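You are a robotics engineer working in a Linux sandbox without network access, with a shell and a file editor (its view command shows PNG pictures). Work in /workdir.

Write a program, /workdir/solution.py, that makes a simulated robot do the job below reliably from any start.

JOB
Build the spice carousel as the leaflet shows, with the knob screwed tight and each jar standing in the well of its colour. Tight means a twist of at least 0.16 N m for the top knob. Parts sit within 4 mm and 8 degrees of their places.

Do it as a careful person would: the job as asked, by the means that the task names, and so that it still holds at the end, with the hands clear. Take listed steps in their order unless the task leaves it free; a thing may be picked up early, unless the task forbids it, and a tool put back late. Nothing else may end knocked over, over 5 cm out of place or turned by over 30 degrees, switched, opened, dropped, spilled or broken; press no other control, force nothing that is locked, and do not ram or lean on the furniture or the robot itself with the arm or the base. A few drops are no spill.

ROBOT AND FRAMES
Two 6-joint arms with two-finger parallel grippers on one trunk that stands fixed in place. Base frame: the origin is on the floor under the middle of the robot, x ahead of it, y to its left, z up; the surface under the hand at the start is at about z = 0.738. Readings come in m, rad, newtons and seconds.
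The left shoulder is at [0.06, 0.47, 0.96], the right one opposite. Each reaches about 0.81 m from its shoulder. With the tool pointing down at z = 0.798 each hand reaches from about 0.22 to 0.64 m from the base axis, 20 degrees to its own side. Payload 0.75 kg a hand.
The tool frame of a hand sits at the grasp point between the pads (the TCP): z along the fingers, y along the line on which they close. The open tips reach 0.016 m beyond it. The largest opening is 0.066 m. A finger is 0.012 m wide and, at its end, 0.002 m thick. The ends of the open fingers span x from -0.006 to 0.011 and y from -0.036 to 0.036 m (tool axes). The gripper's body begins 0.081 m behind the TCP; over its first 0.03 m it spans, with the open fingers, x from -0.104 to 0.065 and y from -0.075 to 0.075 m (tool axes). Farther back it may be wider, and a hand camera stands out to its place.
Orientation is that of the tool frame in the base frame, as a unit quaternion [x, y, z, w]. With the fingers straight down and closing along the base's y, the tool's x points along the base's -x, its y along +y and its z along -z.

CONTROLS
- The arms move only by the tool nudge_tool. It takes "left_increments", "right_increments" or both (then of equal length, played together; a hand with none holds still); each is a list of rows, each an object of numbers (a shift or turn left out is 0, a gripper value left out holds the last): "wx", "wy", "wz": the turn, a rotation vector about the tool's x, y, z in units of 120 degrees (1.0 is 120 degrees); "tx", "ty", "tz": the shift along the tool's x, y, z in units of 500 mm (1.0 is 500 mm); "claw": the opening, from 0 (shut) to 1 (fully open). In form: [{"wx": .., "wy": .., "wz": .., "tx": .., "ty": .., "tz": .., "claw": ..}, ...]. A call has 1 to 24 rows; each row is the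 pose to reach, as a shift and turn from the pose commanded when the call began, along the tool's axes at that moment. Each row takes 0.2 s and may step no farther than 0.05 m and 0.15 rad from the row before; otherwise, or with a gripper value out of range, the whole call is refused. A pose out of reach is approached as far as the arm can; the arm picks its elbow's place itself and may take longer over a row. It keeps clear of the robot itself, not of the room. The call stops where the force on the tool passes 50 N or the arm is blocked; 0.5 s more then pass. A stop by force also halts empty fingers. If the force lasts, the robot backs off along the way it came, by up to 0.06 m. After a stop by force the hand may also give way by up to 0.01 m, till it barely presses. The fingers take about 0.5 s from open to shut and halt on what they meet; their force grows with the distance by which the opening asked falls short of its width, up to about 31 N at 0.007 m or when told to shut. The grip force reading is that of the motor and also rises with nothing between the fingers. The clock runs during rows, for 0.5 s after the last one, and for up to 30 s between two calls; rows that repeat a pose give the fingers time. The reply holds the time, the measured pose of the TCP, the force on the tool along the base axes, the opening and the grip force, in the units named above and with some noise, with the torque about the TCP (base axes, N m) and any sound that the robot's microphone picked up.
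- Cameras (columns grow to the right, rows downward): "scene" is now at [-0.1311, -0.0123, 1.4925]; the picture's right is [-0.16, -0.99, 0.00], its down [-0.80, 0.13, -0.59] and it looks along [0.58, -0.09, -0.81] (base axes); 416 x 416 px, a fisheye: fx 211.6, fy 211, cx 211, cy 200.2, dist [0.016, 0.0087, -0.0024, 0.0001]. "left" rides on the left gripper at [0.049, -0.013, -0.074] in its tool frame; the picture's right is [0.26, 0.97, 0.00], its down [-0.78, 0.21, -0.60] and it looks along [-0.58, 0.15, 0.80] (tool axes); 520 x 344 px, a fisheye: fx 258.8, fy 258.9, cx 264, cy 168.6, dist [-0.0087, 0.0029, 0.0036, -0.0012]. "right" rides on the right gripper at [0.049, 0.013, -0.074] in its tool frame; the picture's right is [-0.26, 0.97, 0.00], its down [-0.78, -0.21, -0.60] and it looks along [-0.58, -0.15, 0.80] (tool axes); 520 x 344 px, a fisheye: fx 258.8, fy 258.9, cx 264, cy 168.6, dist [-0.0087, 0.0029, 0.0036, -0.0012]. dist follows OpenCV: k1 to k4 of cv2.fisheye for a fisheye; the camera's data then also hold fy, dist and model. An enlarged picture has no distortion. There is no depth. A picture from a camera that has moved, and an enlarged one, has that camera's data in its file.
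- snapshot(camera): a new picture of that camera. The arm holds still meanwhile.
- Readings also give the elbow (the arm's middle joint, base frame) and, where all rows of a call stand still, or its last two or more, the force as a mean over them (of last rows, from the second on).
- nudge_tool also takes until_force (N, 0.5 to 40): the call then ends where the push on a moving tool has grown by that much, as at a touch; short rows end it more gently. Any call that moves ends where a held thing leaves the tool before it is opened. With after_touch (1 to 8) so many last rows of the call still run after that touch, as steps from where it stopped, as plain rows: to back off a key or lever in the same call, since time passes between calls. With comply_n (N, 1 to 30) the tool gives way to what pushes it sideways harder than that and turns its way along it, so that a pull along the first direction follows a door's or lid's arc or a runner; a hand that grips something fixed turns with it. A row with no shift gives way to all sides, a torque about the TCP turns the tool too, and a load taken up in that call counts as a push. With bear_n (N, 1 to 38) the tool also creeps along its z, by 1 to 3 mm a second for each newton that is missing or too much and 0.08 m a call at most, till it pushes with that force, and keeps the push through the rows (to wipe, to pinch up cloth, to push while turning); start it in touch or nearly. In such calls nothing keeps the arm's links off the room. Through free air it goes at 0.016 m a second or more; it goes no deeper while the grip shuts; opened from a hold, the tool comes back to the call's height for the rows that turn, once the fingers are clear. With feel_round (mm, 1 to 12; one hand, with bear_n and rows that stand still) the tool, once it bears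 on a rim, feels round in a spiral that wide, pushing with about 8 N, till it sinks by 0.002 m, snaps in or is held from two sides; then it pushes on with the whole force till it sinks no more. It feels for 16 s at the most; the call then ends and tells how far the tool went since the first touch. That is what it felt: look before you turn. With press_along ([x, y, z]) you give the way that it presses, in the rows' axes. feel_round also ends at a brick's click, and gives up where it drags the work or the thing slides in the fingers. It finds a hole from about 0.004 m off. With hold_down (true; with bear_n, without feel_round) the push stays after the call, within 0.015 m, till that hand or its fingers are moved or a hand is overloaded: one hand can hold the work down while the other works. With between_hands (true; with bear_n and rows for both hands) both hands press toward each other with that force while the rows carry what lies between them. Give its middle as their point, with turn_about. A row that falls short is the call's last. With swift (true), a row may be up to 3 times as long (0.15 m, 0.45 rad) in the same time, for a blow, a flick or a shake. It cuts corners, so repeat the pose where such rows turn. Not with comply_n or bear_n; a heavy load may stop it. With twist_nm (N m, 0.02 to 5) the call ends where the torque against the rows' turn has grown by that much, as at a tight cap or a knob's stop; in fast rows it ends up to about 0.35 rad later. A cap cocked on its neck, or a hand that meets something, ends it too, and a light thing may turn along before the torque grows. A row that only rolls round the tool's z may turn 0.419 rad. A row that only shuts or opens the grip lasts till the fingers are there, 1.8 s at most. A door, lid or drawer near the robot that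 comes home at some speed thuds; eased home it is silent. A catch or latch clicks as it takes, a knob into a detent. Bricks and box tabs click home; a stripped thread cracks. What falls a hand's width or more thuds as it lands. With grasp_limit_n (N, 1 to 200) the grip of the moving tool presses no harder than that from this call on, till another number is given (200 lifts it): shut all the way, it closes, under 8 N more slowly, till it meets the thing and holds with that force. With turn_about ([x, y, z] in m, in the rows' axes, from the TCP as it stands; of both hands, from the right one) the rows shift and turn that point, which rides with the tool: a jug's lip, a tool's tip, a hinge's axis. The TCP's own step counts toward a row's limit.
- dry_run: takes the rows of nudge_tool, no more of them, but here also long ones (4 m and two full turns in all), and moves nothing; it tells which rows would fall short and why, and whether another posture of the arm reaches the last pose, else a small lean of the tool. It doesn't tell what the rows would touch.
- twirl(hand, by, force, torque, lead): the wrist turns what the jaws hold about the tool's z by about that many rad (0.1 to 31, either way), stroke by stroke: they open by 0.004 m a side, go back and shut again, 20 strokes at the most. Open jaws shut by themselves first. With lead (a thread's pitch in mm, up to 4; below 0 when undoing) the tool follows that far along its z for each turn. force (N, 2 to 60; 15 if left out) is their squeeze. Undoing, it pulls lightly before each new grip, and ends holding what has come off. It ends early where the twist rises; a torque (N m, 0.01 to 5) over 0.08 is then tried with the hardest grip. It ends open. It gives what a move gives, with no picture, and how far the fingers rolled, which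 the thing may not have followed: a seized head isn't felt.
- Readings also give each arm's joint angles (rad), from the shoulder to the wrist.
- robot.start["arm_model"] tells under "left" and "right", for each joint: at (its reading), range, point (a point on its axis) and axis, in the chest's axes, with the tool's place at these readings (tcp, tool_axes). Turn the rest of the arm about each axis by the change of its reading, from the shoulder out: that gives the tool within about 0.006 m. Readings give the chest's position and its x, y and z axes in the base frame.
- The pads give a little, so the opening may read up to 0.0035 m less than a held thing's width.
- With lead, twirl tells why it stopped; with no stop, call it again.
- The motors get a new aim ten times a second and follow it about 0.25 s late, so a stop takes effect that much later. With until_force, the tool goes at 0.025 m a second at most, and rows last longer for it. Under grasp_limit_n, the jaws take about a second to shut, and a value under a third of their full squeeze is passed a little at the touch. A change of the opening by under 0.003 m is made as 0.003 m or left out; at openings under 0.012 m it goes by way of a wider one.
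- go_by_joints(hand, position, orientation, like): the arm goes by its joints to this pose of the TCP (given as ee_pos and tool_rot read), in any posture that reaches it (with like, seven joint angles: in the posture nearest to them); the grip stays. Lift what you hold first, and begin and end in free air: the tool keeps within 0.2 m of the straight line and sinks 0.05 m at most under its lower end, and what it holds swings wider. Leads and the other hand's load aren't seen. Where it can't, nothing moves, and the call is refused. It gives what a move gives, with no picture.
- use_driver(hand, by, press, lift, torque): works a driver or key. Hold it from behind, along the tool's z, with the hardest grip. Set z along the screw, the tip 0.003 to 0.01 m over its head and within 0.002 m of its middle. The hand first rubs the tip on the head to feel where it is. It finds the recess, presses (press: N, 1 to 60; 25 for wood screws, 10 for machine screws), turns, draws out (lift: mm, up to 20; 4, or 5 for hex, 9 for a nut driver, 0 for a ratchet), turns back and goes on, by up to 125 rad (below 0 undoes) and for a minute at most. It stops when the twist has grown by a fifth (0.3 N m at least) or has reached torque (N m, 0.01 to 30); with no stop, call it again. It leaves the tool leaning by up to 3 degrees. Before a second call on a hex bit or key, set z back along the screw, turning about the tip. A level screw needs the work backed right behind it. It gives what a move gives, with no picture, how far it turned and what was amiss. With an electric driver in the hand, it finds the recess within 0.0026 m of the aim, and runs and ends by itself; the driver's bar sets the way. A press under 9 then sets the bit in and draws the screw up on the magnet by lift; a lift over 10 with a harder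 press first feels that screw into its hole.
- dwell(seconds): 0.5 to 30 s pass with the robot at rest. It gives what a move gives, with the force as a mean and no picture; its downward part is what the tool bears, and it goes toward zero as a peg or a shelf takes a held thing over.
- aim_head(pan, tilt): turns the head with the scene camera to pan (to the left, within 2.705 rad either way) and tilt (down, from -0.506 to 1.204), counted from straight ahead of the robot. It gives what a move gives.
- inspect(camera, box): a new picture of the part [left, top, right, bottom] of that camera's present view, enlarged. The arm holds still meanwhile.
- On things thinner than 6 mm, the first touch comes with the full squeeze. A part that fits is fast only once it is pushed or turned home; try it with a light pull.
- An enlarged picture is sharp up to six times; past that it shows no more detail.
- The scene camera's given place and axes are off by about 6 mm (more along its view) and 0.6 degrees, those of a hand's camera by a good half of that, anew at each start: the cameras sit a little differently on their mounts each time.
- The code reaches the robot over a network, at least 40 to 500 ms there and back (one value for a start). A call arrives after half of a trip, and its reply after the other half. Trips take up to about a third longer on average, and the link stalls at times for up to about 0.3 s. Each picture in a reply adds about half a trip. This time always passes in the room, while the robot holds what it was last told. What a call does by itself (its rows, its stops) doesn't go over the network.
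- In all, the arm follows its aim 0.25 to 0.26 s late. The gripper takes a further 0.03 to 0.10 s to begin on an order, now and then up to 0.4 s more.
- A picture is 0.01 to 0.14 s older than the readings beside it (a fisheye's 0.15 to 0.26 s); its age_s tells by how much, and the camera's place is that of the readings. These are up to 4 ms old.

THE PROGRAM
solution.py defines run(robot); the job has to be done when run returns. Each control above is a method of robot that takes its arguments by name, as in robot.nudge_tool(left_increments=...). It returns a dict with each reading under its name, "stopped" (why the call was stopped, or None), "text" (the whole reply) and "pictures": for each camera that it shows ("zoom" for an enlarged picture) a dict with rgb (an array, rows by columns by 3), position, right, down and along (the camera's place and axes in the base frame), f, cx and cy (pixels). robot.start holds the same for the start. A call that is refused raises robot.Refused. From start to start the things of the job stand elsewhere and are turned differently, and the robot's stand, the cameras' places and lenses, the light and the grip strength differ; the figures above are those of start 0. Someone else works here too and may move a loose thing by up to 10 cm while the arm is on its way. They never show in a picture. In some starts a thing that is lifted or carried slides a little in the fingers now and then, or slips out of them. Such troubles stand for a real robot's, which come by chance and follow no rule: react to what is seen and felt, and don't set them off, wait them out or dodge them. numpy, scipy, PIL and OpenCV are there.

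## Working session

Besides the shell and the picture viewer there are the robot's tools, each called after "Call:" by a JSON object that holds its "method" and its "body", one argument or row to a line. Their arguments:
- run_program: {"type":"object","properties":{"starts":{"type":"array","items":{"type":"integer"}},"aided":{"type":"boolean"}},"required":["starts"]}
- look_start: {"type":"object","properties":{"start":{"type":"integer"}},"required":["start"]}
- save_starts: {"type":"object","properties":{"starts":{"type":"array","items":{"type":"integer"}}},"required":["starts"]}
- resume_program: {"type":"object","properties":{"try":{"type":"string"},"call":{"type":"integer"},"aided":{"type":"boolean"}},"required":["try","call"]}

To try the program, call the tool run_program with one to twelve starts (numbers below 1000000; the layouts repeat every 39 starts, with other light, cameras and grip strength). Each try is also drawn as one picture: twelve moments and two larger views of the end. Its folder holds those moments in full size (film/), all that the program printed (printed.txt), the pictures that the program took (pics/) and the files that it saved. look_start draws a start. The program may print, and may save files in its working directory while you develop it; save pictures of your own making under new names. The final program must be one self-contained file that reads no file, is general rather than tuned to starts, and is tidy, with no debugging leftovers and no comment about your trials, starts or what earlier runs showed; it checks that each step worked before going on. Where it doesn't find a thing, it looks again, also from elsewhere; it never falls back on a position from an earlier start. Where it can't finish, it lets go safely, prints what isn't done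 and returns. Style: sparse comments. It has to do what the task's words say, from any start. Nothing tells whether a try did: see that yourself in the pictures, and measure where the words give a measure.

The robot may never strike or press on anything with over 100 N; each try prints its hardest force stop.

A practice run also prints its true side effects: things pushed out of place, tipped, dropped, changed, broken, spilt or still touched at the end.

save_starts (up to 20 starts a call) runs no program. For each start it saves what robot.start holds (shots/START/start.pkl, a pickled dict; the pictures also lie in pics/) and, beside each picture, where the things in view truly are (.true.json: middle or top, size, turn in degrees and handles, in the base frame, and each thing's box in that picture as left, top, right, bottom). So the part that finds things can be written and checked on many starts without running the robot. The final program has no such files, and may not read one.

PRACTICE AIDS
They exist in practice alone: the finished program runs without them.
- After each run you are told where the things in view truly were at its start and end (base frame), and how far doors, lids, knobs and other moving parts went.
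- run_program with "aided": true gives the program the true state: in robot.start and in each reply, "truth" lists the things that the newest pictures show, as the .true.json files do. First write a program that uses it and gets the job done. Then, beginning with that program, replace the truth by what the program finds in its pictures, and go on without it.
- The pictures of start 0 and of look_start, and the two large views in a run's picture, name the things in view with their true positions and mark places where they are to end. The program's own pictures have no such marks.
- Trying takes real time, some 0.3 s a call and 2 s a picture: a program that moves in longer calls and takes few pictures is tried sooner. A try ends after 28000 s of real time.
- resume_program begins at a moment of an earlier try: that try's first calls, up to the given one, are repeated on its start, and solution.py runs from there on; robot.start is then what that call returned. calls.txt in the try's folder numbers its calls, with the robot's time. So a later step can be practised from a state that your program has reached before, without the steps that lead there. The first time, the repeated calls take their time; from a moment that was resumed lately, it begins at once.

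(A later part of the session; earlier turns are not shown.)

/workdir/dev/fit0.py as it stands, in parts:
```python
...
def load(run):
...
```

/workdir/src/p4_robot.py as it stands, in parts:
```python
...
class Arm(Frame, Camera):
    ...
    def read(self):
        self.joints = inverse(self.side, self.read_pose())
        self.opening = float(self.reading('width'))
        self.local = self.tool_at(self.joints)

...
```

```bash
cd /workdir && cat src/p2_vision.py src/p3_finder.py
```

```text
# ---------------------------------------------------------------- pictures

Outline = namedtuple('Outline', 'points pixels normals share')


def sample(image, pixels):
    grid = pixels.reshape(len(pixels), -1, 2).astype(np.float32)
    values = cv2.remap(image, grid, None, cv2.INTER_LINEAR, borderMode=cv2.BORDER_REPLICATE)
    return values.reshape(pixels.shape[:-1] + (-1,))


def given_pose(picture):
    axes = np.column_stack([picture['right'], picture['down'], picture['along']])
    return pose(picture['position'], Rotation.from_matrix(axes).as_rotvec())


class View(Frame):
    """A picture. Its parent is where the calibration puts the camera."""

    def __init__(self, picture, rig, joints=None, blocks=()):
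        super().__init__(Frame())
        self.rig, self.joints, self.given = rig, joints, given_pose(picture)
        self.focal = np.array([picture['f'], picture.get('fy', picture['f'])])
        self.centre = np.array([picture['cx'], picture['cy']])
        self.lens = picture.get('dist')
        self.image = cv2.GaussianBlur(picture['rgb'].astype(np.float32), (0, 0), 0.7)
        self.size = np.array(self.image.shape[1::-1])
        self.fields = {}
        self.recalibrate()
        self.screens = [ConvexHull(apply(inv(self.pose), block)).equations for block in blocks]

    def recalibrate(self):
        self.parent.local = self.rig.camera_pose(self, self.rig.error)

    def rig_jacobian(self):
        step = 1e-6
        errors = self.rig.error + step * np.eye(len(self.rig.error))
        moves = self.rig.camera_pose(self, errors) @ inv(self.parent.local)
        return np.hstack([origin(moves), turn_of(moves)]).T / step

    def project(self, points):
        seen = (points - self.at) @ self.pose[:3, :3]
        if self.lens is None:
            return self.centre + self.focal * seen[..., :2] / np.maximum(seen[..., 2:], 1e-4)
        angle = np.minimum(np.arctan2(norm(seen[..., :2], axis=-1), seen[..., 2]), 1.6)
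        radius = angle * np.polyval(np.r_[self.lens[::-1], 1], angle ** 2)
        return self.centre + self.focal * unit(seen[..., :2]) * radius[..., None]

    def on_plane(self, pixels, z):
        flat = (pixels - self.centre) / self.focal
        if self.lens is not None:
            angles = np.linspace(0, 1.4, 200)
            radii = angles * np.polyval(np.r_[self.lens[::-1], 1], angles ** 2)
            flat = unit(flat) * np.tan(np.interp(norm(flat, axis=-1, keepdims=True), radii, angles))
        ray = flat @ self.pose[:3, :2].T + axis_of(self.pose)
        return self.at + ray * (z - self.at[2]) / np.minimum(ray[..., 2:], -1e-3)

    def inside(self, pixels):
        framed = ((pixels > 3) & (pixels < self.size - 4)).all(-1)
        return framed if self.lens is None else framed & (norm((pixels - self.centre) / self.focal, axis=-1) < 1.02)

    def screened(self, points):
        """Which points the robot itself hides."""
        rays, out = apply(inv(self.pose), points), np.zeros(len(points), bool)
        for planes in self.screens:
            slope = rays @ planes[:, :3].T + 1e-12
            cut = (1.2 * MM - planes[:, 3]) / slope
            out |= np.where(slope < 0, cut, 0).max(1) < np.minimum(np.where(slope > 0, cut, 1).min(1), 1)
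        return out

    def edge_field(self, blur):
        """Edge directions as doubled angles, of length near 1 on any clear edge."""
        if blur not in self.fields:
            if blur:
                self.fields[blur] = cv2.GaussianBlur(self.edge_field(0), (0, 0), blur)
            else:
                gx, gy = (cv2.Sobel(self.image, -1, *order) / 8 for order in ((1, 0), (0, 1)))
                xx, yy, xy = (gx * gx).sum(2), (gy * gy).sum(2), (gx * gy).sum(2)
                power = xx + yy
                floor = 6 + 4 * np.median(power) + 0.3 * cv2.dilate(power, np.ones((5, 5)))
                field = 1.3 * np.dstack([xx - yy, 2 * xy]) / (power + floor)[..., None]
                self.fields[0] = field * self.inside(np.dstack(np.meshgrid(*map(np.arange, self.size))))[..., None]
        return self.fields[blur]

    def nearest_edges(self, outline, window):
        """How far along its normal each outline point finds an edge, and how clear that is."""
        steps = np.arange(-window - 1.5, window + 1.51, 0.5)
        line = outline.pixels[:, None] + steps[:, None] * outline.normals[:, None]
        along = outline.normals[:, None, ::-1] * [1, -1]
        profile = sum(sample(self.image, line + k * along) for k in (-1, 0, 1)) / 3
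        slope = cv2.GaussianBlur(norm(profile[:, 2:] - profile[:, :-2], axis=2), (5, 1), 0.8)
        before, here, after, steps = slope[:, :-2], slope[:, 1:-1], slope[:, 2:], steps[2:-2]
        merit = ((here > before) & (here >= after)) * np.sqrt(here) * np.exp(-(steps / window) ** 2)
        best = np.arange(len(merit)), merit.argmax(1)
        curve = np.minimum(before[best] - 2 * here[best] + after[best], -1e-6)
        offset = steps[best[1]] + np.clip(0.25 * (before[best] - after[best]) / curve, -0.5, 0.5)
        found = outline.pixels + offset[:, None] * outline.normals
        aligned = (sample(self.edge_field(0), found) * doubled(outline.normals)).sum(1)
        return offset, (merit[best] > 0) * np.clip(2.5 * aligned - 0.5, 0, 1)


def doubled(normals):
    return np.column_stack([normals[:, 0] ** 2 - normals[:, 1] ** 2, 2 * normals[:, 0] * normals[:, 1]])


class Scene:
    """What is known of the table and the kit, and the means to fit that to pictures."""

    def __init__(self):
        self.table = Frame(local=pose(0.74 * Z))
        self.parts = {kind: Thing(kind) for kind in TUBES if kind != 'jar'}
        self.jars = {colour: Thing('jar', colour) for colour in LOWER + UPPER}
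        self.kit = list(self.parts.values()) + list(self.jars.values())
        self.foot, self.leaflet = self.parts['foot'], Leaflet()
        self.random = np.random.default_rng(0)

    @property
    def things(self):
        return [thing for thing in self.kit + [self.leaflet] if thing.parent]

    @property
    def mm(self):
        return self.foot.scale * MM

    def set_scale(self, scale):
        for thing in self.kit:
            thing.scale = scale

    def riding(self, frame):
        return [thing for thing in self.things if frame in thing.lineage()]

    def hidden(self, points, eye, things):
        out = np.zeros(len(points), bool)
        rays = unit(points - eye)
        for thing in things:
            to = thing.middle - eye
            near = ~out & (to @ to - (rays @ to) ** 2 < thing.bulk ** 2)
            if near.any():
                out[near] = thing.hides(points[near], eye)
        return out

    def visible(self, view, points, thing):
        seen = view.inside(view.project(points))
        if seen.any():
            others = [thing] + [other for other in self.things if other is not thing]
            seen[seen] = ~(view.screened(points[seen]) | self.hidden(points[seen], view.at, others))
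        return seen

    def outline(self, view, thing, alone=False):
        frame, eye = thing.pose, view.at
        spacing = max(3 * norm(thing.middle - eye) / view.focal[0], 1.2 * MM)
        points, tangents = thing.outline(apply(inv(frame), eye[None])[0], spacing)
        points, tangents = apply(frame, points), tangents @ frame[:3, :3].T
        seen = ~thing.hides(points, eye) if alone else self.visible(view, points, thing)
        points, pixels = points[seen], view.project(points[seen])
        along = unit(view.project(points + 1e-4 * tangents[seen]) - pixels)
        return Outline(points, pixels, along[:, ::-1] * [1, -1], seen.mean())

    def outlines(self, views, things):
        for view, thing in itertools.product(views, things):
            margin = 1.5 * view.focal[0] * thing.bulk / norm(thing.middle - view.at)
            if (abs(view.project(thing.middle) - view.size / 2) < view.size / 2 + margin).all():
                outline = self.outline(view, thing)
                if len(outline.points) > 5:
                    yield view, thing, outline

    def match(self, views, things):
        """The share of the visible outline that lies on edges, and how much outline is visible."""
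        hits, share = [], 0.0
        for view, _, outline in self.outlines(views, things):
            offset, clear = view.nearest_edges(outline, 2)
            hits.append(clear * (abs(offset) < 1.5))
            share += outline.share
        return (np.concatenate(hits).mean() if hits else 0.0), share

    def search(self, views, frame, doubt, things=None):
        """Moves a thing's or a view's frame, within about its doubt, to where the outlines fit best."""
        seen = {}
        for view, _, outline in self.outlines(views, things or self.riding(frame)):
            seen.setdefault(view, []).append(np.hstack([outline.points, doubled(outline.normals)]))
        if not seen:
            return
        seen = {view: self.random.permutation(np.vstack(rows))[:160] for view, rows in seen.items()}
        count = 200 * int(np.count_nonzero(doubt))
        tries = self.random.normal(size=(3 * count, 6)) * doubt
        tries[0] = 0
        for blur, shrink in ((2.5, 0.4), (1.5, 0.2), (1.5, 0.1), (0, 0.05), (0, 0)):
            moves = pose(tries[:, :3], tries[:, 3:])
            moves = frame.pose @ (inv(moves) if frame in views else moves) @ inv(frame.pose)
            score = sum((sample(view.edge_field(blur), view.project(apply(moves, rows[:, :3]))) * rows[:, 3:]).sum((1, 2))
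                        for view, rows in seen.items())
            best = tries[np.argsort(0.15 * ((tries / (doubt + 1e-9)) ** 2).sum(1) - score)[:count // 20]]
            tries = np.vstack([best, np.repeat(best, 20, 0) + self.random.normal(size=(count, 6)) * doubt * shrink])
        frame.local = frame.local @ pose(best[0, :3], best[0, 3:])

    def fit(self, views, things, doubts, windows=(4, 3, 2, 1.5), rigs=(), scale_doubt=0.0):
        """Least squares on the edges, for the frames in `doubts`, the errors of `rigs` and the kit's scale."""
        priors = {**doubts, **{rig: rig.error_doubt for rig in rigs}, 'scale': np.array([scale_doubt])}
        ends = np.cumsum([len(prior) for prior in priors.values()])
        slots = {key: slice(end - len(prior), end) for (key, prior), end in zip(priors.items(), ends)}
        sigma = np.concatenate(list(priors.values())) + 1e-12
        state = np.zeros(len(sigma))
        for rig in rigs:
            state[slots[rig]] = rig.error
        for view in set(views) & set(doubts):
            state[slots[view]] = np.r_[origin(view.local), turn_of(view.local)]
        state /= sigma
        for window in windows:
            rig_moves = {view: view.rig_jacobian() for view in views if view.rig in rigs}
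            blocks = []
            for view, thing, outline in self.outlines(views, things):
                chain = np.zeros((7, len(sigma)))
                chain[6, slots['scale']] = 1
                for sign, frames in ((1, thing.lineage()), (-1, view.lineage())):
                    for frame in set(frames) & set(doubts):
                        chain[:6, slots[frame]] += sign * frame.adjoint()
                if view in rig_moves:
                    chain[:6, slots[view.rig]] = -rig_moves[view]
                nudged = view.project(outline.points + 1e-6 * np.eye(3)[:, None])
                pull = ((nudged - outline.pixels) * outline.normals).sum(2).T / 1e-6
                slopes = np.column_stack([pull, np.cross(outline.points, pull), ((outline.points - thing.at) * pull).sum(1)])
                offset, clear = view.nearest_edges(outline, window)
                blocks.append((slopes, chain * sigma, offset, clear / (1 + (0.4 * MM * norm(pull, axis=1)) ** 2)))
            step = np.zeros(len(sigma))
            for softness in (1.0, 0.6, 0.4, 0.3, 0.3):
                trust = np.ones(len(sigma))
                for view in set(rig_moves) & set(doubts):
                    trust[slots[view]] = 1 / (1 + ((state + step)[slots[view]] ** 2).sum() / 20)
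                normal, gradient = np.diag(trust), -trust * state
                for slopes, chain, offset, weight in blocks:
                    weight = weight / (1 + ((offset - slopes @ (chain @ step)) / (softness * window)) ** 2)
                    normal += chain.T @ (slopes.T * weight @ slopes) @ chain
                    gradient += chain.T @ (slopes.T @ (weight * offset))
                step = np.linalg.solve(normal, gradient)
            state += step
            step *= sigma
            for frame in doubts:
                frame.local = frame.local @ pose(*step[slots[frame]].reshape(2, 3))
            for rig in rigs:
                rig.error = rig.error + step[slots[rig]]
            for view in rig_moves:
                view.recalibrate()
            self.set_scale(self.foot.scale * (1 + step[-1]))


# ---------------------------------------------------------------- finding things

WORK_AREA = np.array([[0.17, -0.68], [0.84, 0.68]])
PAINT = {'red': (155, 54, 53), 'yellow': (182, 147, 58), 'green': (57, 105, 66), 'blue': (60, 92, 144),
         'white': (190, 183, 178), 'orange': (185, 104, 55), 'purple': (100, 67, 120), 'black': (60, 57, 56),
         'pink': (177, 118, 137)}
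CIRCLE = level(np.arange(24) * 15 * DEG)
SURE_MATCH = 0.66


def tint(rgb):
    rgb = np.asarray(rgb) + 8.0
    grey = rgb.mean(-1, keepdims=True)
    return np.concatenate([(rgb - grey) / rgb.max(-1, keepdims=True), 0.25 * np.log(grey)], -1)


class Finder:
    """Finds things on the table without knowing where they were."""

    def __init__(self, scene):
        self.scene = scene

    def free_field(self, view):
        """The picture's edges without those of the things already known."""
        taken = np.zeros(view.size[::-1], np.uint8)
        for thing in self.scene.things:
            for piece in thing.pieces():
                pixels = view.project(apply(thing.pose, piece))
                if view.inside(pixels).any():
                    cv2.fillConvexPoly(taken, cv2.convexHull(np.clip(pixels, -2e3, 2e3).astype(np.int32)), 1)
        free = 1 - cv2.dilate(taken, np.ones((3, 3)))
        return np.dstack([view.edge_field(1.0) * free[..., None], free])

    def sightings(self, view, thing, stance, count):
        """The best places in one picture for the thing in this stance, as (score, pose)."""
        table = self.scene.table
        middle = apply(stance, thing.height / 2 * Z[None])[0]
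        z, block, pad = table.at[2] + middle[2], int(max(view.focal[0] / 16, 24)), 260
        field = np.pad(self.free_field(view), ((pad, pad), (pad, pad), (0, 0)))
        patches = np.lib.stride_tricks.sliding_window_view(field, (block, block), (0, 1))
        scores = np.zeros(view.size[::-1] + block, np.float32)
        for left, top in itertools.product(*(range(0, size, block) for size in view.size)):
            centre = np.array([left, top]) + block / 2
            spot = view.on_plane(centre, z)
            if (spot[:2] < WORK_AREA[0] - 0.04).any() or (spot[:2] > WORK_AREA[1] + 0.04).any():
                continue
            thing.attach(table, shifted(stance, spot - middle))
            outline = self.scene.outline(view, thing, alone=True)
            every = 1 + len(outline.points) // 150
            corners = np.round(outline.pixels[::every] - block / 2).astype(int) + pad
            corners = np.clip(corners, 0, np.array(patches.shape[1::-1]) - 1)
            hit = patches[corners[:, 1], corners[:, 0]]
            total = np.einsum('nkab,nk->ab', hit[:, :2], doubled(outline.normals[::every]).astype(np.float32))
            scores[top:top + block, left:left + block] = total / (0.65 * hit[:, 2].sum(0) + 0.35 * len(hit))
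        thing.parent = None
        peaks = np.argwhere((scores == cv2.dilate(scores, np.ones((13, 13)))) & (scores > 0.1))
        found = []
        for row, column in sorted(peaks, key=lambda peak: -scores[tuple(peak)]):
            spot = view.on_plane(np.array([column, row]), z)
            if len(found) < count and (spot[:2] > WORK_AREA[0]).all() and (spot[:2] < WORK_AREA[1]).all():
                found.append((scores[row, column], shifted(stance, spot - middle)))
        return found

    def off_colour(self, views, thing, colour):
        """How far from this colour the visible points of a jar's lid or of a tray's well are."""
        marks = 21 * CIRCLE + 61 * Z if thing.colour else WELLS[thing.kind][colour] + 23.5 * CIRCLE + WELL_RIM * Z
        marks = apply(thing.pose, marks * self.scene.mm)
        seen = [sample(view.image, view.project(marks))[self.scene.visible(view, marks, thing)] for view in views]
        return norm(tint(np.vstack(seen)) - tint(PAINT[colour]), axis=1)

    def turn_tray(self, views, tray):
        """Finds a tray's turn by the colours of its wells and of the jars in them."""
        views = sorted(views, key=lambda view: -self.scene.outline(view, tray).share)[:1]
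        marks = [(tray, colour) for colour in WELLS[tray.kind]]
        marks += [(jar, jar.colour) for jar in self.scene.riding(tray) if jar.colour]

        def misfit(local):
            tray.local = local
            return np.concatenate([[0.5]] + [self.off_colour(views, *mark) for mark in marks]).clip(0, 0.5).mean()

        for span, step in ((180, 8), (6, 2)):
            tray.local = min(tray.local @ about(Z, np.arange(-span, span + 1, step) * DEG), key=misfit)

    def try_place(self, views, thing, place):
        """Fits the thing near this place and tells how well it matches there."""
        scene = self.scene
        thing.attach(Frame(scene.table, pose(origin(place) - scene.table.at)), place)
        scene.fit(views, [thing], {thing.parent: spread(4, yaw=8 * (tilt_of(place) > 0.1))}, (4, 2))
        if thing.kind in WELLS:
            self.turn_tray(views, thing)
            scene.fit(views, [thing], {thing: spread(4, yaw=5)})
        thing.attach(scene.table)
        match, share = scene.match(views, [thing])
        skin = np.vstack([apply(thing.pose, thing.skin()), thing.middle])
        clash = any(other.distance(skin).min() < -4 * MM for other in scene.things if other is not thing)
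        return 0.0 if clash else match * min(1, 0.5 + 1.25 * share)

    def find_like(self, views, things, stances):
        """Places as many of these like things as show clearly, and returns them."""
        probe = Thing(things[0].kind)
        probe.scale = things[0].scale
        if probe.kind in WELLS:
            probe.edges[2:] = [''] * len(WELLS[probe.kind])
        seen = [found for view in views for stance in stances for found in self.sightings(view, probe, stance, 9)]
        places = []
        for _, place in sorted(seen, key=lambda found: -found[0]):
            if len(places) < len(things) + 3 and all(norm(origin(place - other)) > 0.012 for other in places):
                places.append(place)
        found = []
        for thing in things:
            tried = [(self.try_place(views, thing, place), k, thing.pose) for k, place in enumerate(places[:4])]
            match, best, place = max(tried, default=(0, 0, None))
            thing.parent = None
            if match < SURE_MATCH - 0.1 * (thing.kind in WELLS):
                break
            thing.attach(self.scene.table, place)
            found.append(thing)
            del places[best]
        return found

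    def find_foot(self, views):
        """Finds the foot and sizes the kit by it."""
        scene, foot, seen = self.scene, self.scene.foot, []
        for scale, view in itertools.product((0.93, 0.975, 1.02, 1.07), views):
            scene.set_scale(scale)
            seen += [(score, scale, place) for score, place in self.sightings(view, foot, np.eye(4), 1)]
        for _, scale, place in sorted(seen, key=lambda found: -found[0])[:5]:
            scene.set_scale(scale)
            foot.attach(scene.table, place)
            scene.fit(views, [foot], {foot: spread(10)}, (6, 4, 3, 2), scale_doubt=0.05)
            if scene.match(views, [foot])[0] > SURE_MATCH:
                return
        foot.parent = None

    def find_leaflet(self, views):
        scene, leaflet, tried = self.scene, self.scene.leaflet, []
        for _, place in self.sightings(views[0], leaflet, np.eye(4), 8):
            leaflet.attach(scene.table, place)
            scene.search(views[:1], leaflet, spread(15, yaw=5))
            scene.fit(views, [leaflet], {leaflet: spread(10, yaw=3)}, (8, 5, 3, 2))
            tried.append((scene.match(views, [leaflet])[0], len(tried), leaflet.local))
        match, _, leaflet.local = max(tried, default=(0, 0, None))
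        if match < 0.55:
            leaflet.parent = None

    def find(self, views):
        """Looks for all things whose places are not known, the large ones first."""
        for kind in ('foot', 'large tray', 'small tray', 'jar', 'column', 'knob', 'bearing'):
            missing = [thing for thing in self.scene.kit if thing.kind == kind and not thing.parent]
            found = missing and self.find_like(views, missing, [np.eye(4)])
            if found and kind == 'jar':
                self.sort_jars(views, found, missing)

    def sort_jars(self, views, found, missing):
        costs = [[np.median(np.r_[self.off_colour(views, jar, other.colour), 0.5]) for other in missing] for jar in found]
        places = [jar.pose for jar in found]
        for jar in found:
            jar.parent = None
        for row, column in zip(*linear_sum_assignment(costs)):
            missing[column].attach(self.scene.table, places[row])
```

```bash
cd /workdir && cat src/p5_planner.py src/p6_worker.py; cat dev/load.py dev/mont.py
```

```text
# ---------------------------------------------------------------- planning

# How high the fingertips stand on each kind of thing, mm.
TIP_HEIGHT = {'foot': 30, 'bearing': 1.8, 'large tray': 17, 'column': 45, 'small tray': 58, 'knob': 6, 'jar': 50}
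LEANS = np.array([0, 14, 27, 38, 49, 56, 64, -14]) * DEG
PAD = 0.01 * Z
STAND_OFF, LEAST_GAP, GOOD_GAP = 0.07, 0.004, 0.014
TAKE_SLACK, RELEASE_SLACK = 0.018, 0.011
NOTHING = np.zeros((0, 3))

Hold = namedtuple('Hold', 'cost arm tool place blockers swept')
Move = namedtuple('Move', 'cost take put')
Spot = namedtuple('Spot', 'cost at blockers ground')


def cheapest(options):
    return min(filter(None, options), key=lambda option: option.cost, default=None)


def backed(tool, by):
    return tool @ pose(np.multiply.outer(by, -Z))


def raised(frame, by):
    return shifted(frame, np.multiply.outer(by, Z))


def strain(joints):
    """How awkward a posture is; infinite where the arm cannot take it well."""
    margin = np.minimum(joints - JOINT_LOW, JOINT_HIGH - joints)
    cost = 0.5 * np.exp(-margin.clip(0) / 0.2).sum(-1) + 0.08 * (joints[..., [3, 5]] ** 2).sum(-1)
    return np.where(margin.min(-1) > 0, cost, np.inf)


class Planner:
    def __init__(self, scene, arms):
        self.scene, self.arms = scene, arms
        self.borders = None

    def mark_table(self):
        """Takes the table to reach at least as far as the things on it."""
        feet = np.vstack([apply(thing.pose, thing.skin()) for thing in self.scene.things])
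        self.borders = ConvexHull(feet[:, :2]).equations

    def table_spots(self, radius):
        spots = np.array(list(itertools.product(*map(np.arange, *WORK_AREA, (0.012, 0.012)), self.scene.table.at[2:])))
        return spots[(spots[:, :2] @ self.borders[:, :2].T + self.borders[:, 2]).max(1) < -radius]

    def loose(self, thing):
        return thing.parent is self.scene.table and thing not in (self.scene.foot, self.scene.leaflet)

    def others(self, frame):
        return [thing for thing in self.scene.things if frame not in thing.lineage()]

    def sweep(self, arm, joints, opening, load=NOTHING):
        """Points on the hand, its load and the underside of the forearm along these postures."""
        hand = apply(arm.tool_at(joints), np.vstack([hand_skin(arm.side, round(opening / MM)), load]))
        elbow, wrist, _ = forward(arm.side, joints + arm.error[:6])
        shell = 0.04 * np.vstack([CIRCLE[::3], unit(CIRCLE[::3] - Z), -Z])
        forearm = np.linspace(wrist, elbow, 11)[:6, :, None] + shell
        return np.vstack([hand.reshape(-1, 3), forearm.reshape(-1, 3)])

    def gaps(self, points, things):
        """The room between the points and each thing, and lastly the table."""
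        gaps = []
        for thing in things:
            near = points[abs(points[:, 1] - thing.middle[1]) < thing.bulk + 0.03]
            near = near[norm(near - thing.middle, axis=1) < thing.bulk + 0.03]
            gaps.append(thing.distance(near).min() if len(near) else 0.03)
        return np.array(gaps + [points[:, 2].min() - self.scene.table.at[2]])

    def tools_on(self, thing, place, lean):
        """The tool's poses all round a thing at this place, leaning so far from its axis."""
        height = TIP_HEIGHT[thing.kind] * self.scene.mm + 6 * MM * (np.cos(lean) + abs(np.sin(lean)))
        return place @ pose(height * Z) @ about(Z, np.arange(0, 360, 10) * DEG) @ about(Y, np.pi - lean) @ pose(-PAD)

    def hold(self, arm, thing, place, lean, way, slack):
        """The best way to stand the hand on a thing that comes or goes straight along `way`."""
        tools = self.tools_on(thing, place, lean)[:, None]
        empty = arm.joints_for(backed(tools, np.linspace(0, STAND_OFF, 4)))
        laden = arm.joints_for(shifted(tools, np.linspace(0, way, 2 + int(norm(way) / 0.03))))
        strains = np.hstack([strain(empty), strain(laden)]).max(1) + 0.3 * abs(lean - 20 * DEG)
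        others, best = self.others(thing), None
        for k in np.argsort(strains):
            if strains[k] >= (best.cost if best else np.inf):
                break
            swept = np.vstack([self.sweep(arm, empty[k], thing.grip_width + slack),
                               self.sweep(arm, laden[k, 1:], thing.grip_width)])
            *gaps, over_table = self.gaps(swept, others)
            blockers = [other for other, gap in zip(others, gaps) if gap < LEAST_GAP]
            if over_table > MM and all(map(self.loose, blockers)):
                cost = strains[k] + 2 * np.clip(1 - min(gaps) / GOOD_GAP, 0, 1) + sum(3 + 40 * b.radius for b in blockers)
                best = cheapest([best, Hold(cost, arm, tools[k, 0], place, blockers, swept)])
        return best

    def takes(self, thing, place, leans=LEANS):
        holds = {(arm, lean): self.hold(arm, thing, place, lean, 0.025 * Z, TAKE_SLACK) for arm in self.arms for lean in leans}
        return {way: hold for way, hold in holds.items() if hold}

    def puts(self, thing, place, rise, ways):
        holds = {(arm, lean): self.hold(arm, thing, place, lean, rise * Z, RELEASE_SLACK) for arm, lean in ways}
        return {way: hold for way, hold in holds.items() if hold}

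    def drag(self, way):
        foot = self.scene.foot
        return cheapest(self.hold(arm, foot, foot.pose, lean, way, TAKE_SLACK) for arm in self.arms for lean in LEANS[4:6])

    @staticmethod
    def pair(takes, puts):
        return cheapest(Move(takes[way].cost + puts[way].cost, takes[way], puts[way]) for way in takes if way in puts)

    def free_spots(self, thing, keep_clear, stages):
        """Places on the table for a thing, the best first: near, roomy and in easy reach at each stage."""
        spots = self.table_spots(thing.radius)
        low = keep_clear[keep_clear[:, 2] < self.scene.table.at[2] + thing.height + GOOD_GAP]
        taken = np.vstack([apply(other.pose, other.skin()) for other in self.others(thing)])
        room = cKDTree(taken[:, :2]).query(spots[:, :2])[0] - thing.radius
        free = (room > 0.028) & (cKDTree(low[:, :2]).query(spots[:, :2])[0] > thing.radius + GOOD_GAP)
        cost = 0.5 * norm(spots - thing.at, axis=1) - 4 * room.clip(0, 0.07)
        for ways in stages:
            cost += 5 * np.min([abs(arm.reach(spots) - 0.43 - 0.2 * np.sin(lean)) - 0.12 for arm, lean in ways], 0).clip(0)
        chosen = []
        for spot in spots[free][np.argsort(cost[free])]:
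            if len(chosen) < 12 and all(norm(spot - other) > 0.05 for other in chosen):
                chosen.append(spot)
        return [pose(spot) for spot in chosen]

    def aside(self, thing, keep_clear, onward=None):
        """A move to a free spot; with `onward`, to one from which one of these holds can follow."""
        takes, moves = self.takes(thing, thing.pose), []
        for place in self.free_spots(thing, keep_clear, filter(None, (takes, onward))):
            move = self.pair(takes, self.puts(thing, place, 0.025, takes))
            if move and onward:
                after = self.pair(self.takes(thing, place, {lean for _, lean in onward}), onward)
                move = after and move._replace(cost=move.cost + after.cost)
            if move and not move.put.blockers:
                moves.append(move)
            if len(moves) == 2:
                break
        return cheapest(moves)

    def relay(self, thing, keep_clear, puts):
        """A move that lets one of these holds follow, or at least hands the thing to their arm."""
        any_lean = {(arm, lean): hold for (arm, _), hold in puts.items() for lean in LEANS}
        return self.aside(thing, keep_clear, puts) or self.aside(thing, keep_clear, any_lean)

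    def route(self, arm, goal):
        """Legs of joint angles from where the arm is to the goal, as low as keeps clear of everything."""
        held, others = self.scene.riding(arm), self.others(arm)
        load = np.vstack([NOTHING] + [apply(inv(arm.pose) @ thing.pose, thing.skin()) for thing in held])
        ends = np.array([arm.joints, goal])
        tools = arm.tool_at(ends)
        at_ends = self.gaps(self.sweep(arm, ends, arm.opening, load), others) - 2 * MM

        def clear(leg, room):
            swept = self.sweep(arm, paced(arm.side, leg, 0.015, 0.1), arm.opening, load)
            return (self.gaps(swept, others) >= np.minimum(at_ends, room)).all()

        def exits(tool, height, room):
            moves = np.vstack([0 * X, 0.06 * CIRCLE[::4]]) + max(height - origin(tool)[2], 0) * Z
            legs = (arm.joints_for(shifted(tool, np.linspace(0, move, 6))).clip(JOINT_LOW, JOINT_HIGH) for move in moves)
            return [leg for leg in legs if clear(leg, room)]

        for room, rise in itertools.product((0.022, 0.012, 0.005), (0, 0.04, 0.08, 0.13, 0.18, 0.24, 0.3)):
            firsts, lasts = (exits(tool, origin(tools)[:, 2].min() + rise, room) for tool in tools)
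            for first, last in itertools.product(firsts[:1 if room > 0.02 else 4], lasts[:1 if rise < 0.08 else 7]):
                across = np.array([first[-1], last[-1]])
                if clear(across, room):
                    return first, across, last[::-1]
        raise Trouble(f'the {arm.name} arm finds no free way')

    def work_spots(self):
        """Places for the foot where one hand can stand upright over it and the other reaches it too."""
        foot, knob, options = self.scene.foot, self.scene.parts['knob'], []
        spots = np.vstack([foot.at, self.table_spots(foot.radius - 0.01)])
        near, far = np.sort([arm.reach(spots) for arm in self.arms], 0)
        for k in np.flatnonzero((near < 0.53) & (far < 0.65)):
            track = np.linspace(foot.at, spots[k], 20)[:, None] + foot.radius * CIRCLE
            ground = np.vstack([*track, self.surround(spots[k])])
            blockers = [other for other in self.others(foot) if other.distance(ground).min() < 0.01]
            cost = norm(spots[k] - foot.at) + 2.5 * far[k] + sum(0.03 + other.radius for other in blockers)
            cost += 0.08 * (min(self.arms, key=lambda arm: arm.reach(spots[k])).reach(knob.at) > 0.7)
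            options.append(Spot(cost, spots[k], blockers, ground))
        return sorted(options, key=lambda option: option.cost)

    def surround(self, spot):
        """Points that cover the ground which the carousel needs."""
        radius = self.scene.parts['large tray'].radius + 0.012
        return spot + np.vstack([share * radius * CIRCLE for share in (0.25, 0.5, 0.75, 1)])


# ---------------------------------------------------------------- looking

# Where each hand looks from to calibrate itself: x, y to its own side, height over the table (m),
# then its heading from the line to the shoulder, its lean and its spin (degrees).
LOOKOUTS = [(0.42, 0.40, 0.22, 0, 0, 0), (0.36, 0.20, 0.31, 0, 0, 90), (0.36, 0.08, 0.31, 0, 0, -110),
            (0.48, 0.30, 0.16, 0, 0, -60), (0.42, 0.25, 0.22, 45, 35, -150), (0.46, 0.30, 0.22, -40, 35, 150),
            (0.42, 0.00, 0.28, 0, 20, 0), (0.45, 0.32, 0.13, 50, 30, 0), (0.40, 0.28, 0.12, 0, 0, 130)]
VIEW_SLACK = spread(0.5, 0.5, 0.12, 0.12)
FAIR_MATCH = 0.5


class Looker:
    """Moves the arms through free air and keeps the scene up to date."""

    def __init__(self, robot):
        self.link, self.scene = Link(robot), Scene()
        self.arms = [Arm(self.link, name) for name in ('left', 'right')]
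        self.head = Head(self.link, self.arms)
        self.finder, self.planner = Finder(self.scene), Planner(self.scene, self.arms)

    def rest(self, arm):
        if abs(arm.joints - arm.rest).max() > 0.1:
            arm.follow(self.planner.route(arm, arm.rest))
        if not arm.aim_known:
            arm.find_aim()

    def travel(self, arm, tool):
        for other in self.arms:
            if other is not arm:
                self.rest(other)
        arm.follow(self.planner.route(arm, arm.joints_for(tool).clip(JOINT_LOW - 0.08, JOINT_HIGH + 0.015)))

    def table_views(self):
        for arm in self.arms:
            self.rest(arm)
        self.link.call('aim_head', pan=0.0, tilt=0.9)
        self.head.look()
        spots = itertools.product((0.33, 0.62), (0.42, 0.14, -0.14, -0.42), self.scene.table.at[2:] + 0.03)
        return [self.head.enlarge(np.array(spot), 0.21) for spot in spots]

    def hand_views(self, arm):
        """Pictures from those lookouts that are clear of everything."""
        for x, y, height, *angles in LOOKOUTS:
            spot = np.array([x, -arm.side * y, self.scene.table.at[2] + height])
            heading, lean, spin = np.array(angles) * DEG * [arm.side, 1, arm.side]
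            tool = pose(spot, (bearing_of(spot - arm.shoulder) + heading) * Z) @ about(Y, np.pi - lean) @ about(Z, spin)
            joints = arm.joints_for(tool).clip(JOINT_LOW, JOINT_HIGH)
            if self.planner.gaps(self.planner.sweep(arm, joints[None], arm.opening), self.scene.things).min() > 0.02:
                self.travel(arm, arm.tool_at(joints))
                yield arm.look()

    def calibrate(self, views):
        scene = self.scene
        doubts = {thing: spread(20, yaw=3) for thing in scene.things}
        doubts.update({view: VIEW_SLACK for view in views if view.rig is not self.head})
        doubts[scene.table] = spread(z=10)
        scene.fit(views, scene.things, doubts, rigs=self.arms + [self.head], scale_doubt=0.05)

    def first_survey(self):
        scene, finder = self.scene, self.finder
        for arm in self.arms:
            arm.follow([arm.line(arm.pose, raised(arm.pose, max(scene.table.at[2] + 0.32 - arm.at[2], 0))), arm.rest])
        for _ in range(3):
            views = self.table_views()
            finder.find_foot(views)
            if scene.foot.parent:
                break
        finder.find_leaflet([self.head.wide] + views)
        finder.find(views)
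        for arm in self.arms:
            for count, view in enumerate(self.hand_views(arm), 1):
                scene.search([view], view, spread(12, 12, 4, 4), scene.things)
                scene.fit([view], scene.things, {view: spread(20, 20, 5, 5)}, (6, 4, 3, 2))
                if scene.match([view], scene.things)[0] > 0.6:
                    views.append(view)
                if count in (1, 3):
                    self.calibrate(views)
            if sum(view.rig is arm for view in views) < 4:
                raise Trouble(f'the {arm.name} hand cannot find its bearings')
            self.calibrate(views)
        self.review(views)
        self.calibrate(views)
        self.planner.mark_table()

    def review(self, views):
        """Forgets the places of things that are not seen there, and looks for all that are missing."""
        for thing in self.scene.kit:
            if thing.parent and self.scene.match(views, [thing])[0] < FAIR_MATCH:
                thing.parent = None
        self.finder.find(views)

    def track(self, views, frame, doubt):
        """Fits a frame that should be about where it is thought to be; tells whether it was found."""
        scene, things, tried = self.scene, self.scene.riding(frame), []
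        start = frame.local
        for reach in (0, 1, 3):
            frame.local = start
            if reach:
                scene.search(views[:1], frame, reach * doubt)
            scene.fit(views[:1], things, {frame: doubt}, (6, 4, 2))
            scene.fit(views, things, {frame: doubt}, (3, 2, 1.5))
            tried.append((scene.match(views[:1], things)[0], reach, frame.local))
            if tried[-1][0] > 0.75:
                break
        match, _, best = max(tried)
        frame.local = best if match > FAIR_MATCH else start
        return match > FAIR_MATCH


import pickle,time,sys,glob,os
for _f in sorted(glob.glob('/workdir/src/p[0-9]*.py')): exec(compile(open(_f).read(),_f,'exec'))
np.set_printoptions(precision=2,suppress=True,linewidth=220)
NAMES={'carousel foot':'foot','thrust bearing':'bearing','wooden column':'column','large carousel tray':'large tray','small carousel tray':'small tray','top knob':'knob'}
NAMES.update({s+' jar':c+' jar' for s,c in zip('paprika turmeric oregano cumin ginger cayenne sumac cloves nutmeg'.split(),LOWER+UPPER)})
def tpose(t): return pose([*t['centre'][:2],t['foot_top_z'][0]],Z*(t['yaw']-90)*DEG)
def readlog(run):
    st,log=pickle.load(open(f'/workdir/runs/{run}/log.pkl','rb'))
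    T={}
    for r in [st]+[e[2] for e in log if not isinstance(e[2],str)]:
        for t in r.get('truth',[]):
            if t['name'] in NAMES: T.setdefault(NAMES[t['name']],t)
    return st,log,T
def views_of(run):
    st,log,T=readlog(run)
    class R: start=st
    link=Link(R);cams={'left':Arm(link,'left'),'right':Arm(link,'right')};cams['scene']=Head(link,list(cams.values()));V=[]
    for n,k,r in log:
        link.readings.update(r);cams['left'].read();cams['right'].read()
        if n in('snapshot','inspect'): V.append(cams[k['camera']].view_of(r['pictures']['zoom' if n=='inspect' else k['camera']]))
    return cams,V,T
def draw(sc,v,things=None,z=1):
    im=cv2.resize(v.image,None,fx=z,fy=z,interpolation=cv2.INTER_CUBIC).clip(0,255).astype(np.uint8)[...,::-1].copy()
    for _,t,o in sc.outlines([v],things or sc.things):
        off,cl=v.nearest_edges(o,2)
        for p,g in zip(o.pixels,cl*(abs(off)<1.5)):
            x,y=np.round((p+.5)*z-.5).astype(int);im[y:y+1+(z>1),x:x+1+(z>1)]=(0,255,0) if g>.5 else (255,0,255)
    return im
sys.path.insert(0,'/workdir/dev')
from mont import mont
import sys,cv2,numpy as np,glob
def mont(files,out,cols=2,scale=1.0,label=True):
    ims=[cv2.imread(f) if isinstance(f,str) else f for f in files]
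    ims=[cv2.resize(i,None,fx=scale,fy=scale,interpolation=cv2.INTER_CUBIC if scale>1 else cv2.INTER_AREA) for i in ims]
    h=max(i.shape[0] for i in ims);w=max(i.shape[1] for i in ims)
    rows=(len(ims)+cols-1)//cols
    M=np.zeros((rows*h,cols*w,3),np.uint8)
    for k,i in enumerate(ims):
        if label and isinstance(files[k],str): cv2.putText(i,files[k].split('/')[-1][:-4],(3,14),0,.5,(0,255,255),1)
        M[k//cols*h:k//cols*h+i.shape[0],k%cols*w:k%cols*w+i.shape[1]]=i
    cv2.imwrite(out,M)
if __name__=='__main__':
    mont(sys.argv[4:],sys.argv[1],int(sys.argv[2]),float(sys.argv[3]))
```

```bash
cd /workdir && for r in 012 013 014 015; do echo == $r; ls runs/${r}_start1 runs/${r}_start1/pics | tr '\n' ' '; echo; tail -15 runs/${r}_start1/printed.txt | cut -c1-220; done; tail -32 runs/014_start1/trace.txt | cut -c1-200
```

```text
== 012
runs/012_start1: calls.txt film film.png log.pkl pics printed.txt solution.py trace.txt  runs/012_start1/pics: 000_left.json 000_left.png 000_right.json 000_right.png 000_scene.json 000_scene.png 008_scene.json 008_scene.png 009_zoom.json 009_zoom.png 010_zoom.json 010_zoom.png 011_zoom.json 011_zoom.png 012_zoom.json 012_zoom.png 013_zoom.json 013_zoom.png 014_zoom.json 014_zoom.png 015_zoom.json 015_zoom.png 016_zoom.json 016_zoom.png 020_left.json 020_left.png 024_left.json 024_left.png 030_left.json 030_left.png 034_left.json 034_left.png 040_left.json 040_left.png 047_left.json 047_left.png 053_left.json 053_left.png 057_left.json 057_left.png 063_left.json 063_left.png 069_right.json 069_right.png 073_right.json 073_right.png 078_right.json 078_right.png 082_right.json 082_right.png 087_right.json 087_right.png 093_right.json 093_right.png 098_right.json 098_right.png 102_right.json 102_right.png 107_right.json 107_right.png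 113_right.json 113_right.png 116_right.json 116_right.png 122_right.json 122_right.png 125_right.json 125_right.png 134_right.json 134_right.png 137_right.json 137_right.png 150_right.json 150_right.png 158_left.json 158_left.png 161_left.json 161_left.png 168_left.json 168_left.png 172_left.json 172_left.png 176_left.json 176_left.png 180_left.json 180_left.png 183_left.json 183_left.png 
    ~~~~~~^^^^^^^^^^^^^^^^^^^
  File "solution.py", line 932, in slide
    self.follow([self.line(self.pose, goal)[1:]], pace, learn)
    ~~~~~~~~~~~^^^^^^^^^^^^^^^^^^^^^^^^^^^^^^^^^^^^^^^^^^^^^^^
  File "solution.py", line 920, in follow
    self.send(np.array(aims[first:first + 24]))
    ~~~~~~~~~^^^^^^^^^^^^^^^^^^^^^^^^^^^^^^^^^^
  File "solution.py", line 903, in send
    self.act('nudge_tool', **{f'{self.name}_increments': rows}, **options)
    ~~~~~~~~^^^^^^^^^^^^^^^^^^^^^^^^^^^^^^^^^^^^^^^^^^^^^^^^^^^^^^^^^^^^^^
  File "solution.py", line 890, in act
    raise Trouble(f'the {self.name} arm stopped: {reply["stopped"]}')
<run_path>.Trouble: the left arm stopped: stopped in row 13 (left hand): the held thing left the tool; the commanded pose is now the measured one

calls 152 cpu 30
== 013
runs/013_start1: calls.txt film film.png log.pkl pics printed.txt solution.py trace.txt  runs/013_start1/pics: 181_left.json 181_left.png 
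[('build', 1457), ('bring', 1450), ('thread_on', 1385)] Trouble('caught')
calls 159 cpu 31
== 014
runs/014_start1: calls.txt film film.png log.pkl pics printed.txt solution.py trace.txt  runs/014_start1/pics: 182_left.json 182_left.png 185_left.json 185_left.png 186_zoom.json 186_zoom.png 189_left.json 189_left.png 190_zoom.json 190_zoom.png 193_left.json 193_left.png 194_zoom.json 194_zoom.png 
[0.327, 0.012, 0.943] 1 0.0374 [  0.2  -1.4 -10.2]
[0.327, 0.012, 0.94] 1 0.0374 [-0.3 -1.2 -7.1]
: [1.222, -4.712]
chest position: [0.0001, -0.0, 0.96]
chest axes: [[1.0, 0.0, 0.0], [0.0, 1.0, 0.0], [0.0, 0.0, 1.0]]
head pan, tilt: [-0.002, 0.902]
[0.327, 0.012, 0.94] 1 0.0444 [-0.4 -1.7 -2.2]
[('build', 1457), ('bring', 1450), ('thread_on', 1384), ('ease', 1525)] Trouble('x')
calls 159 cpu 30
== 015
runs/015_start1: calls.txt film film.png log.pkl pics printed.txt solution.py trace.txt  runs/015_start1/pics: 182_left.json 182_left.png 190_left.json 190_left.png 191_zoom.json 191_zoom.png 194_left.json 194_left.png 197_left.json 197_left.png 200_left.json 200_left.png 204_left.json 204_left.png 205_zoom.json 205_zoom.png 208_left.json 208_left.png 211_left.json 211_left.png 214_left.json 214_left.png 217_left.json 217_left.png 218_zoom.json 218_zoom.png 
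[0.327, 0.012, 0.939] 0 -95.0 [0.327, 0.012, 0.846] 0.963 [ 1.47 -0.64  5.19]
[0.327, 0.012, 0.939] 1 -95.0 [0.327, 0.012, 0.846] 0.9628 [ 5.69 -4.04 10.11]
[0.327, 0.012, 0.939] 2 -95.0 [0.327, 0.012, 0.846] 0.9626 [ 6.56 -4.75 14.16]
[0.327, 0.012, 0.938] 13 -95.0 [0.327, 0.012, 0.846] 0.9603 [ 1.72 -2.59 12.03]
[0.327, 0.012, 0.938] 13 -95.0 [0.327, 0.012, 0.846] 0.9601 [ 2.36 -0.52 17.79]
[0.327, 0.012, 0.938] 13 -95.0 [0.327, 0.012, 0.846] 0.9601 [-2.76  4.38 19.12]
[0.327, 0.011, 0.938] 13 -95.0 [0.327, 0.012, 0.846] 0.9596 [-3.94  7.97 24.02]
[0.327, 0.011, 0.937] 13 -94.0 [0.327, 0.012, 0.846] 0.9587 [-8.2  10.69 25.49]
[0.327, 0.011, 0.937] 14 -93.0 [0.327, 0.012, 0.846] 0.9582 [-7.44 10.6  28.25]
[('build', 1457), ('bring', 1450), ('thread_on', 1384), ('ease', 1530)] Trouble('x')
calls 182 cpu 31
91     track orange jar in table by right ok m 0.93 sh 1.0 moved [-0.1 -0.1  0. ] [-0. -0.  0.] tilt 0.0 h 0.0 | truth d [-7.4 -1.2  1.8] tilt 0
92     settle 0 [-0.1 -0.4 -1.1]
93     shut 0.0378 31.2
96    track orange jar in right by right ok m 0.92 sh 0.9 moved [-0.  -0.6 -0.8] [-0.7  0.3  0. ] tilt 1.2 h 20.7 | truth d [-7.9 -1.3  0.5] tilt 0
96    set_down orange jar right lean 0 at [0.29, -0.26, 0.746] cost 0.2
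99     track orange jar in right by right ok m 0.92 sh 0.9 moved [-0.1  0.5  0.1] [-0.  -0.2  0. ] tilt 1.0 h 24.8 | truth d [-8.9 -1.2 -0.4] tilt 0
101     slide [-0.6  0.1 -1. ] F [1.3 0.  3.6]
103   grip foot right lean 49 at [0.421, 0.016, 0.746] cost 0.7
107    track foot in table by right ok m 0.92 sh 0.8 moved [0.4 0.5 0. ] [ 0.  0. -0.] tilt 0.0 h 0.0 | truth d [-7.7 -0.7  1.7] tilt 0
110    track foot in table by right ok m 0.96 sh 0.7 moved [0.1 0.  0. ] [ 0. -0. -0.] tilt 0.0 h 0.0 | truth d [-7.6 -0.7  1.7] tilt 0
113    settle 2 [-0.2 -0.3 -0.6]
114    shut 0.0088 31.1
115   slide [-10.8   6.3   1.2] F [ 9.7  4.5 -7.1]
116   slide [-7.2  4.6  1.3] F [ 8.3  4.3 -6.5]
117   slide [-6.1  3.7  1.2] F [ 8.2  5.9 -8.1]
121   track foot in table by right ok m 0.94 sh 0.8 moved [ 5.1 -6.1  0. ] [-0.  0.  0.] tilt 0.0 h 0.0 | truth d [-6.7 -2.7  1.7] tilt 0
121  bring bearing
121   grip bearing left lean 49 at [0.348, -0.129, 0.746] cost 1.9
128    track bearing in table by left ok m 0.69 sh 1.0 moved [-0.4 -2.1  0. ] [ 0. -0.  0.] tilt 0.0 h 0.0 | truth d [-8.  -2.7  1.9] tilt 0
131    track bearing in table by left ok m 0.66 sh 1.0 moved [-0.4  0.6  0. ] [ 0. -0.  0.] tilt 0.0 h 0.0 | truth d [-8.4 -2.1  1.9] tilt 0
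133    settle 1 [ 0.2  0.4 -0.6]
134    shut 0.0374 30.7
137   track bearing in left by left ok m 0.84 sh 0.8 moved [-0.   0.5  0.7] [-0.2  0.1  0. ] tilt 0.3 h 21.3 | truth d [-8.1 -1.5  2.2] tilt 0
137   thread_on bearing left lean 49 at [0.32, 0.009, 0.765] cost 1.9
141    track bearing in left by left ok m 0.83 sh 0.8 moved [ 0.4  1.  -0. ] [ 0.2 -0.1 -0. ] tilt 1.0 h 217.2 | truth d [-6.6 -1.1  2.1] tilt 1
141    track foot in table by left ok m 0.82 sh 0.1 moved [-0.8  0.7 -0. ] [-0. -0.  0.] tilt 0.0 h 0.0 | truth d [-7.4 -1.9  1.7] tilt 0
143    settle 1 [ 0.3 -0.4 -0.2]
145    track bearing in left by left ok m 0.81 sh 0.8 moved [ 0.8 -0.1  0.1] [0.2 0.  0. ] tilt 0.7 h 207.1 | truth d [-6.  -0.7  2. ] tilt 1
146    slide [ 0.2 -1.3  1.6] F [0.1 0.2 2.1]
148    track bearing in left by left ok m 0.81 sh 0.8 moved [-0.2  0.2 -0. ] [ 0.1 -0.   0. ] tilt 0.6 h 194.3 | truth d [-7.  -0.4  2.2] tilt 1
152    slide [-0.3 -1.2 -3.1] F [-0.3  2.5  6.3]
159    TROUBLE x
```

```bash
cd /workdir && cat shots/1/pics/*scene*.true.json 2>/dev/null | python3 -c "
import json,sys
d=json.load(sys.stdin)
for t in d if isinstance(d,list) else d.values(): print(json.dumps(t)[:330])
" || ls shots/1 shots/1/pics
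```

```text
0.0
[{"name": "carousel foot", "centre": [0.429, 0.017, 0.846], "size": [0.124, 0.124, 0.203], "yaw": -89.0, "tilt": 0, "foot_top_z": [0.744, 0.948], "box": [171, 104, 200, 151]}, {"name": "thrust bearing", "centre": [0.356, -0.128, 0.749], "size": [0.038, 0.038, 0.009], "yaw": -5.0, "tilt": 0, "foot_top_z": [0.744, 0.754], "box": [
```

```bash
cd /workdir && python3 dev/mont.py dev/m.png 3 0.75 runs/014_start1/pics/194_zoom.png runs/015_start1/pics/191_zoom.png runs/015_start1/pics/218_zoom.png; cat > /tmp/a.py <<'E'
exec(open('/workdir/dev/load.py').read())
st,log=pickle.load(open('/workdir/runs/012_start1/log.pkl','rb'))
for i,(n,k,r) in enumerate(log[140:],141):
    t=[t for t in r.get('truth',[]) if t['name']=='thrust bearing']
    print(i,n,r['left_ee_pos'],r['left_wrist_force'],r['left_width'],t and (t[0]['centre'],t[0]['tilt'],t[0]['foot_top_z']))
print(log[-1][2]['text'][:1500])
E
python3 /tmp/a.py
```

```text
Traceback (most recent call last):
  File "/tmp/a.py", line 5, in <module>
    print(i,n,r['left_ee_pos'],r['left_wrist_force'],r['left_width'],t and (t[0]['centre'],t[0]['tilt'],t[0]['foot_top_z']))
              ~^^^^^^^^^^^^^^^
KeyError: 'left_ee_pos'
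```

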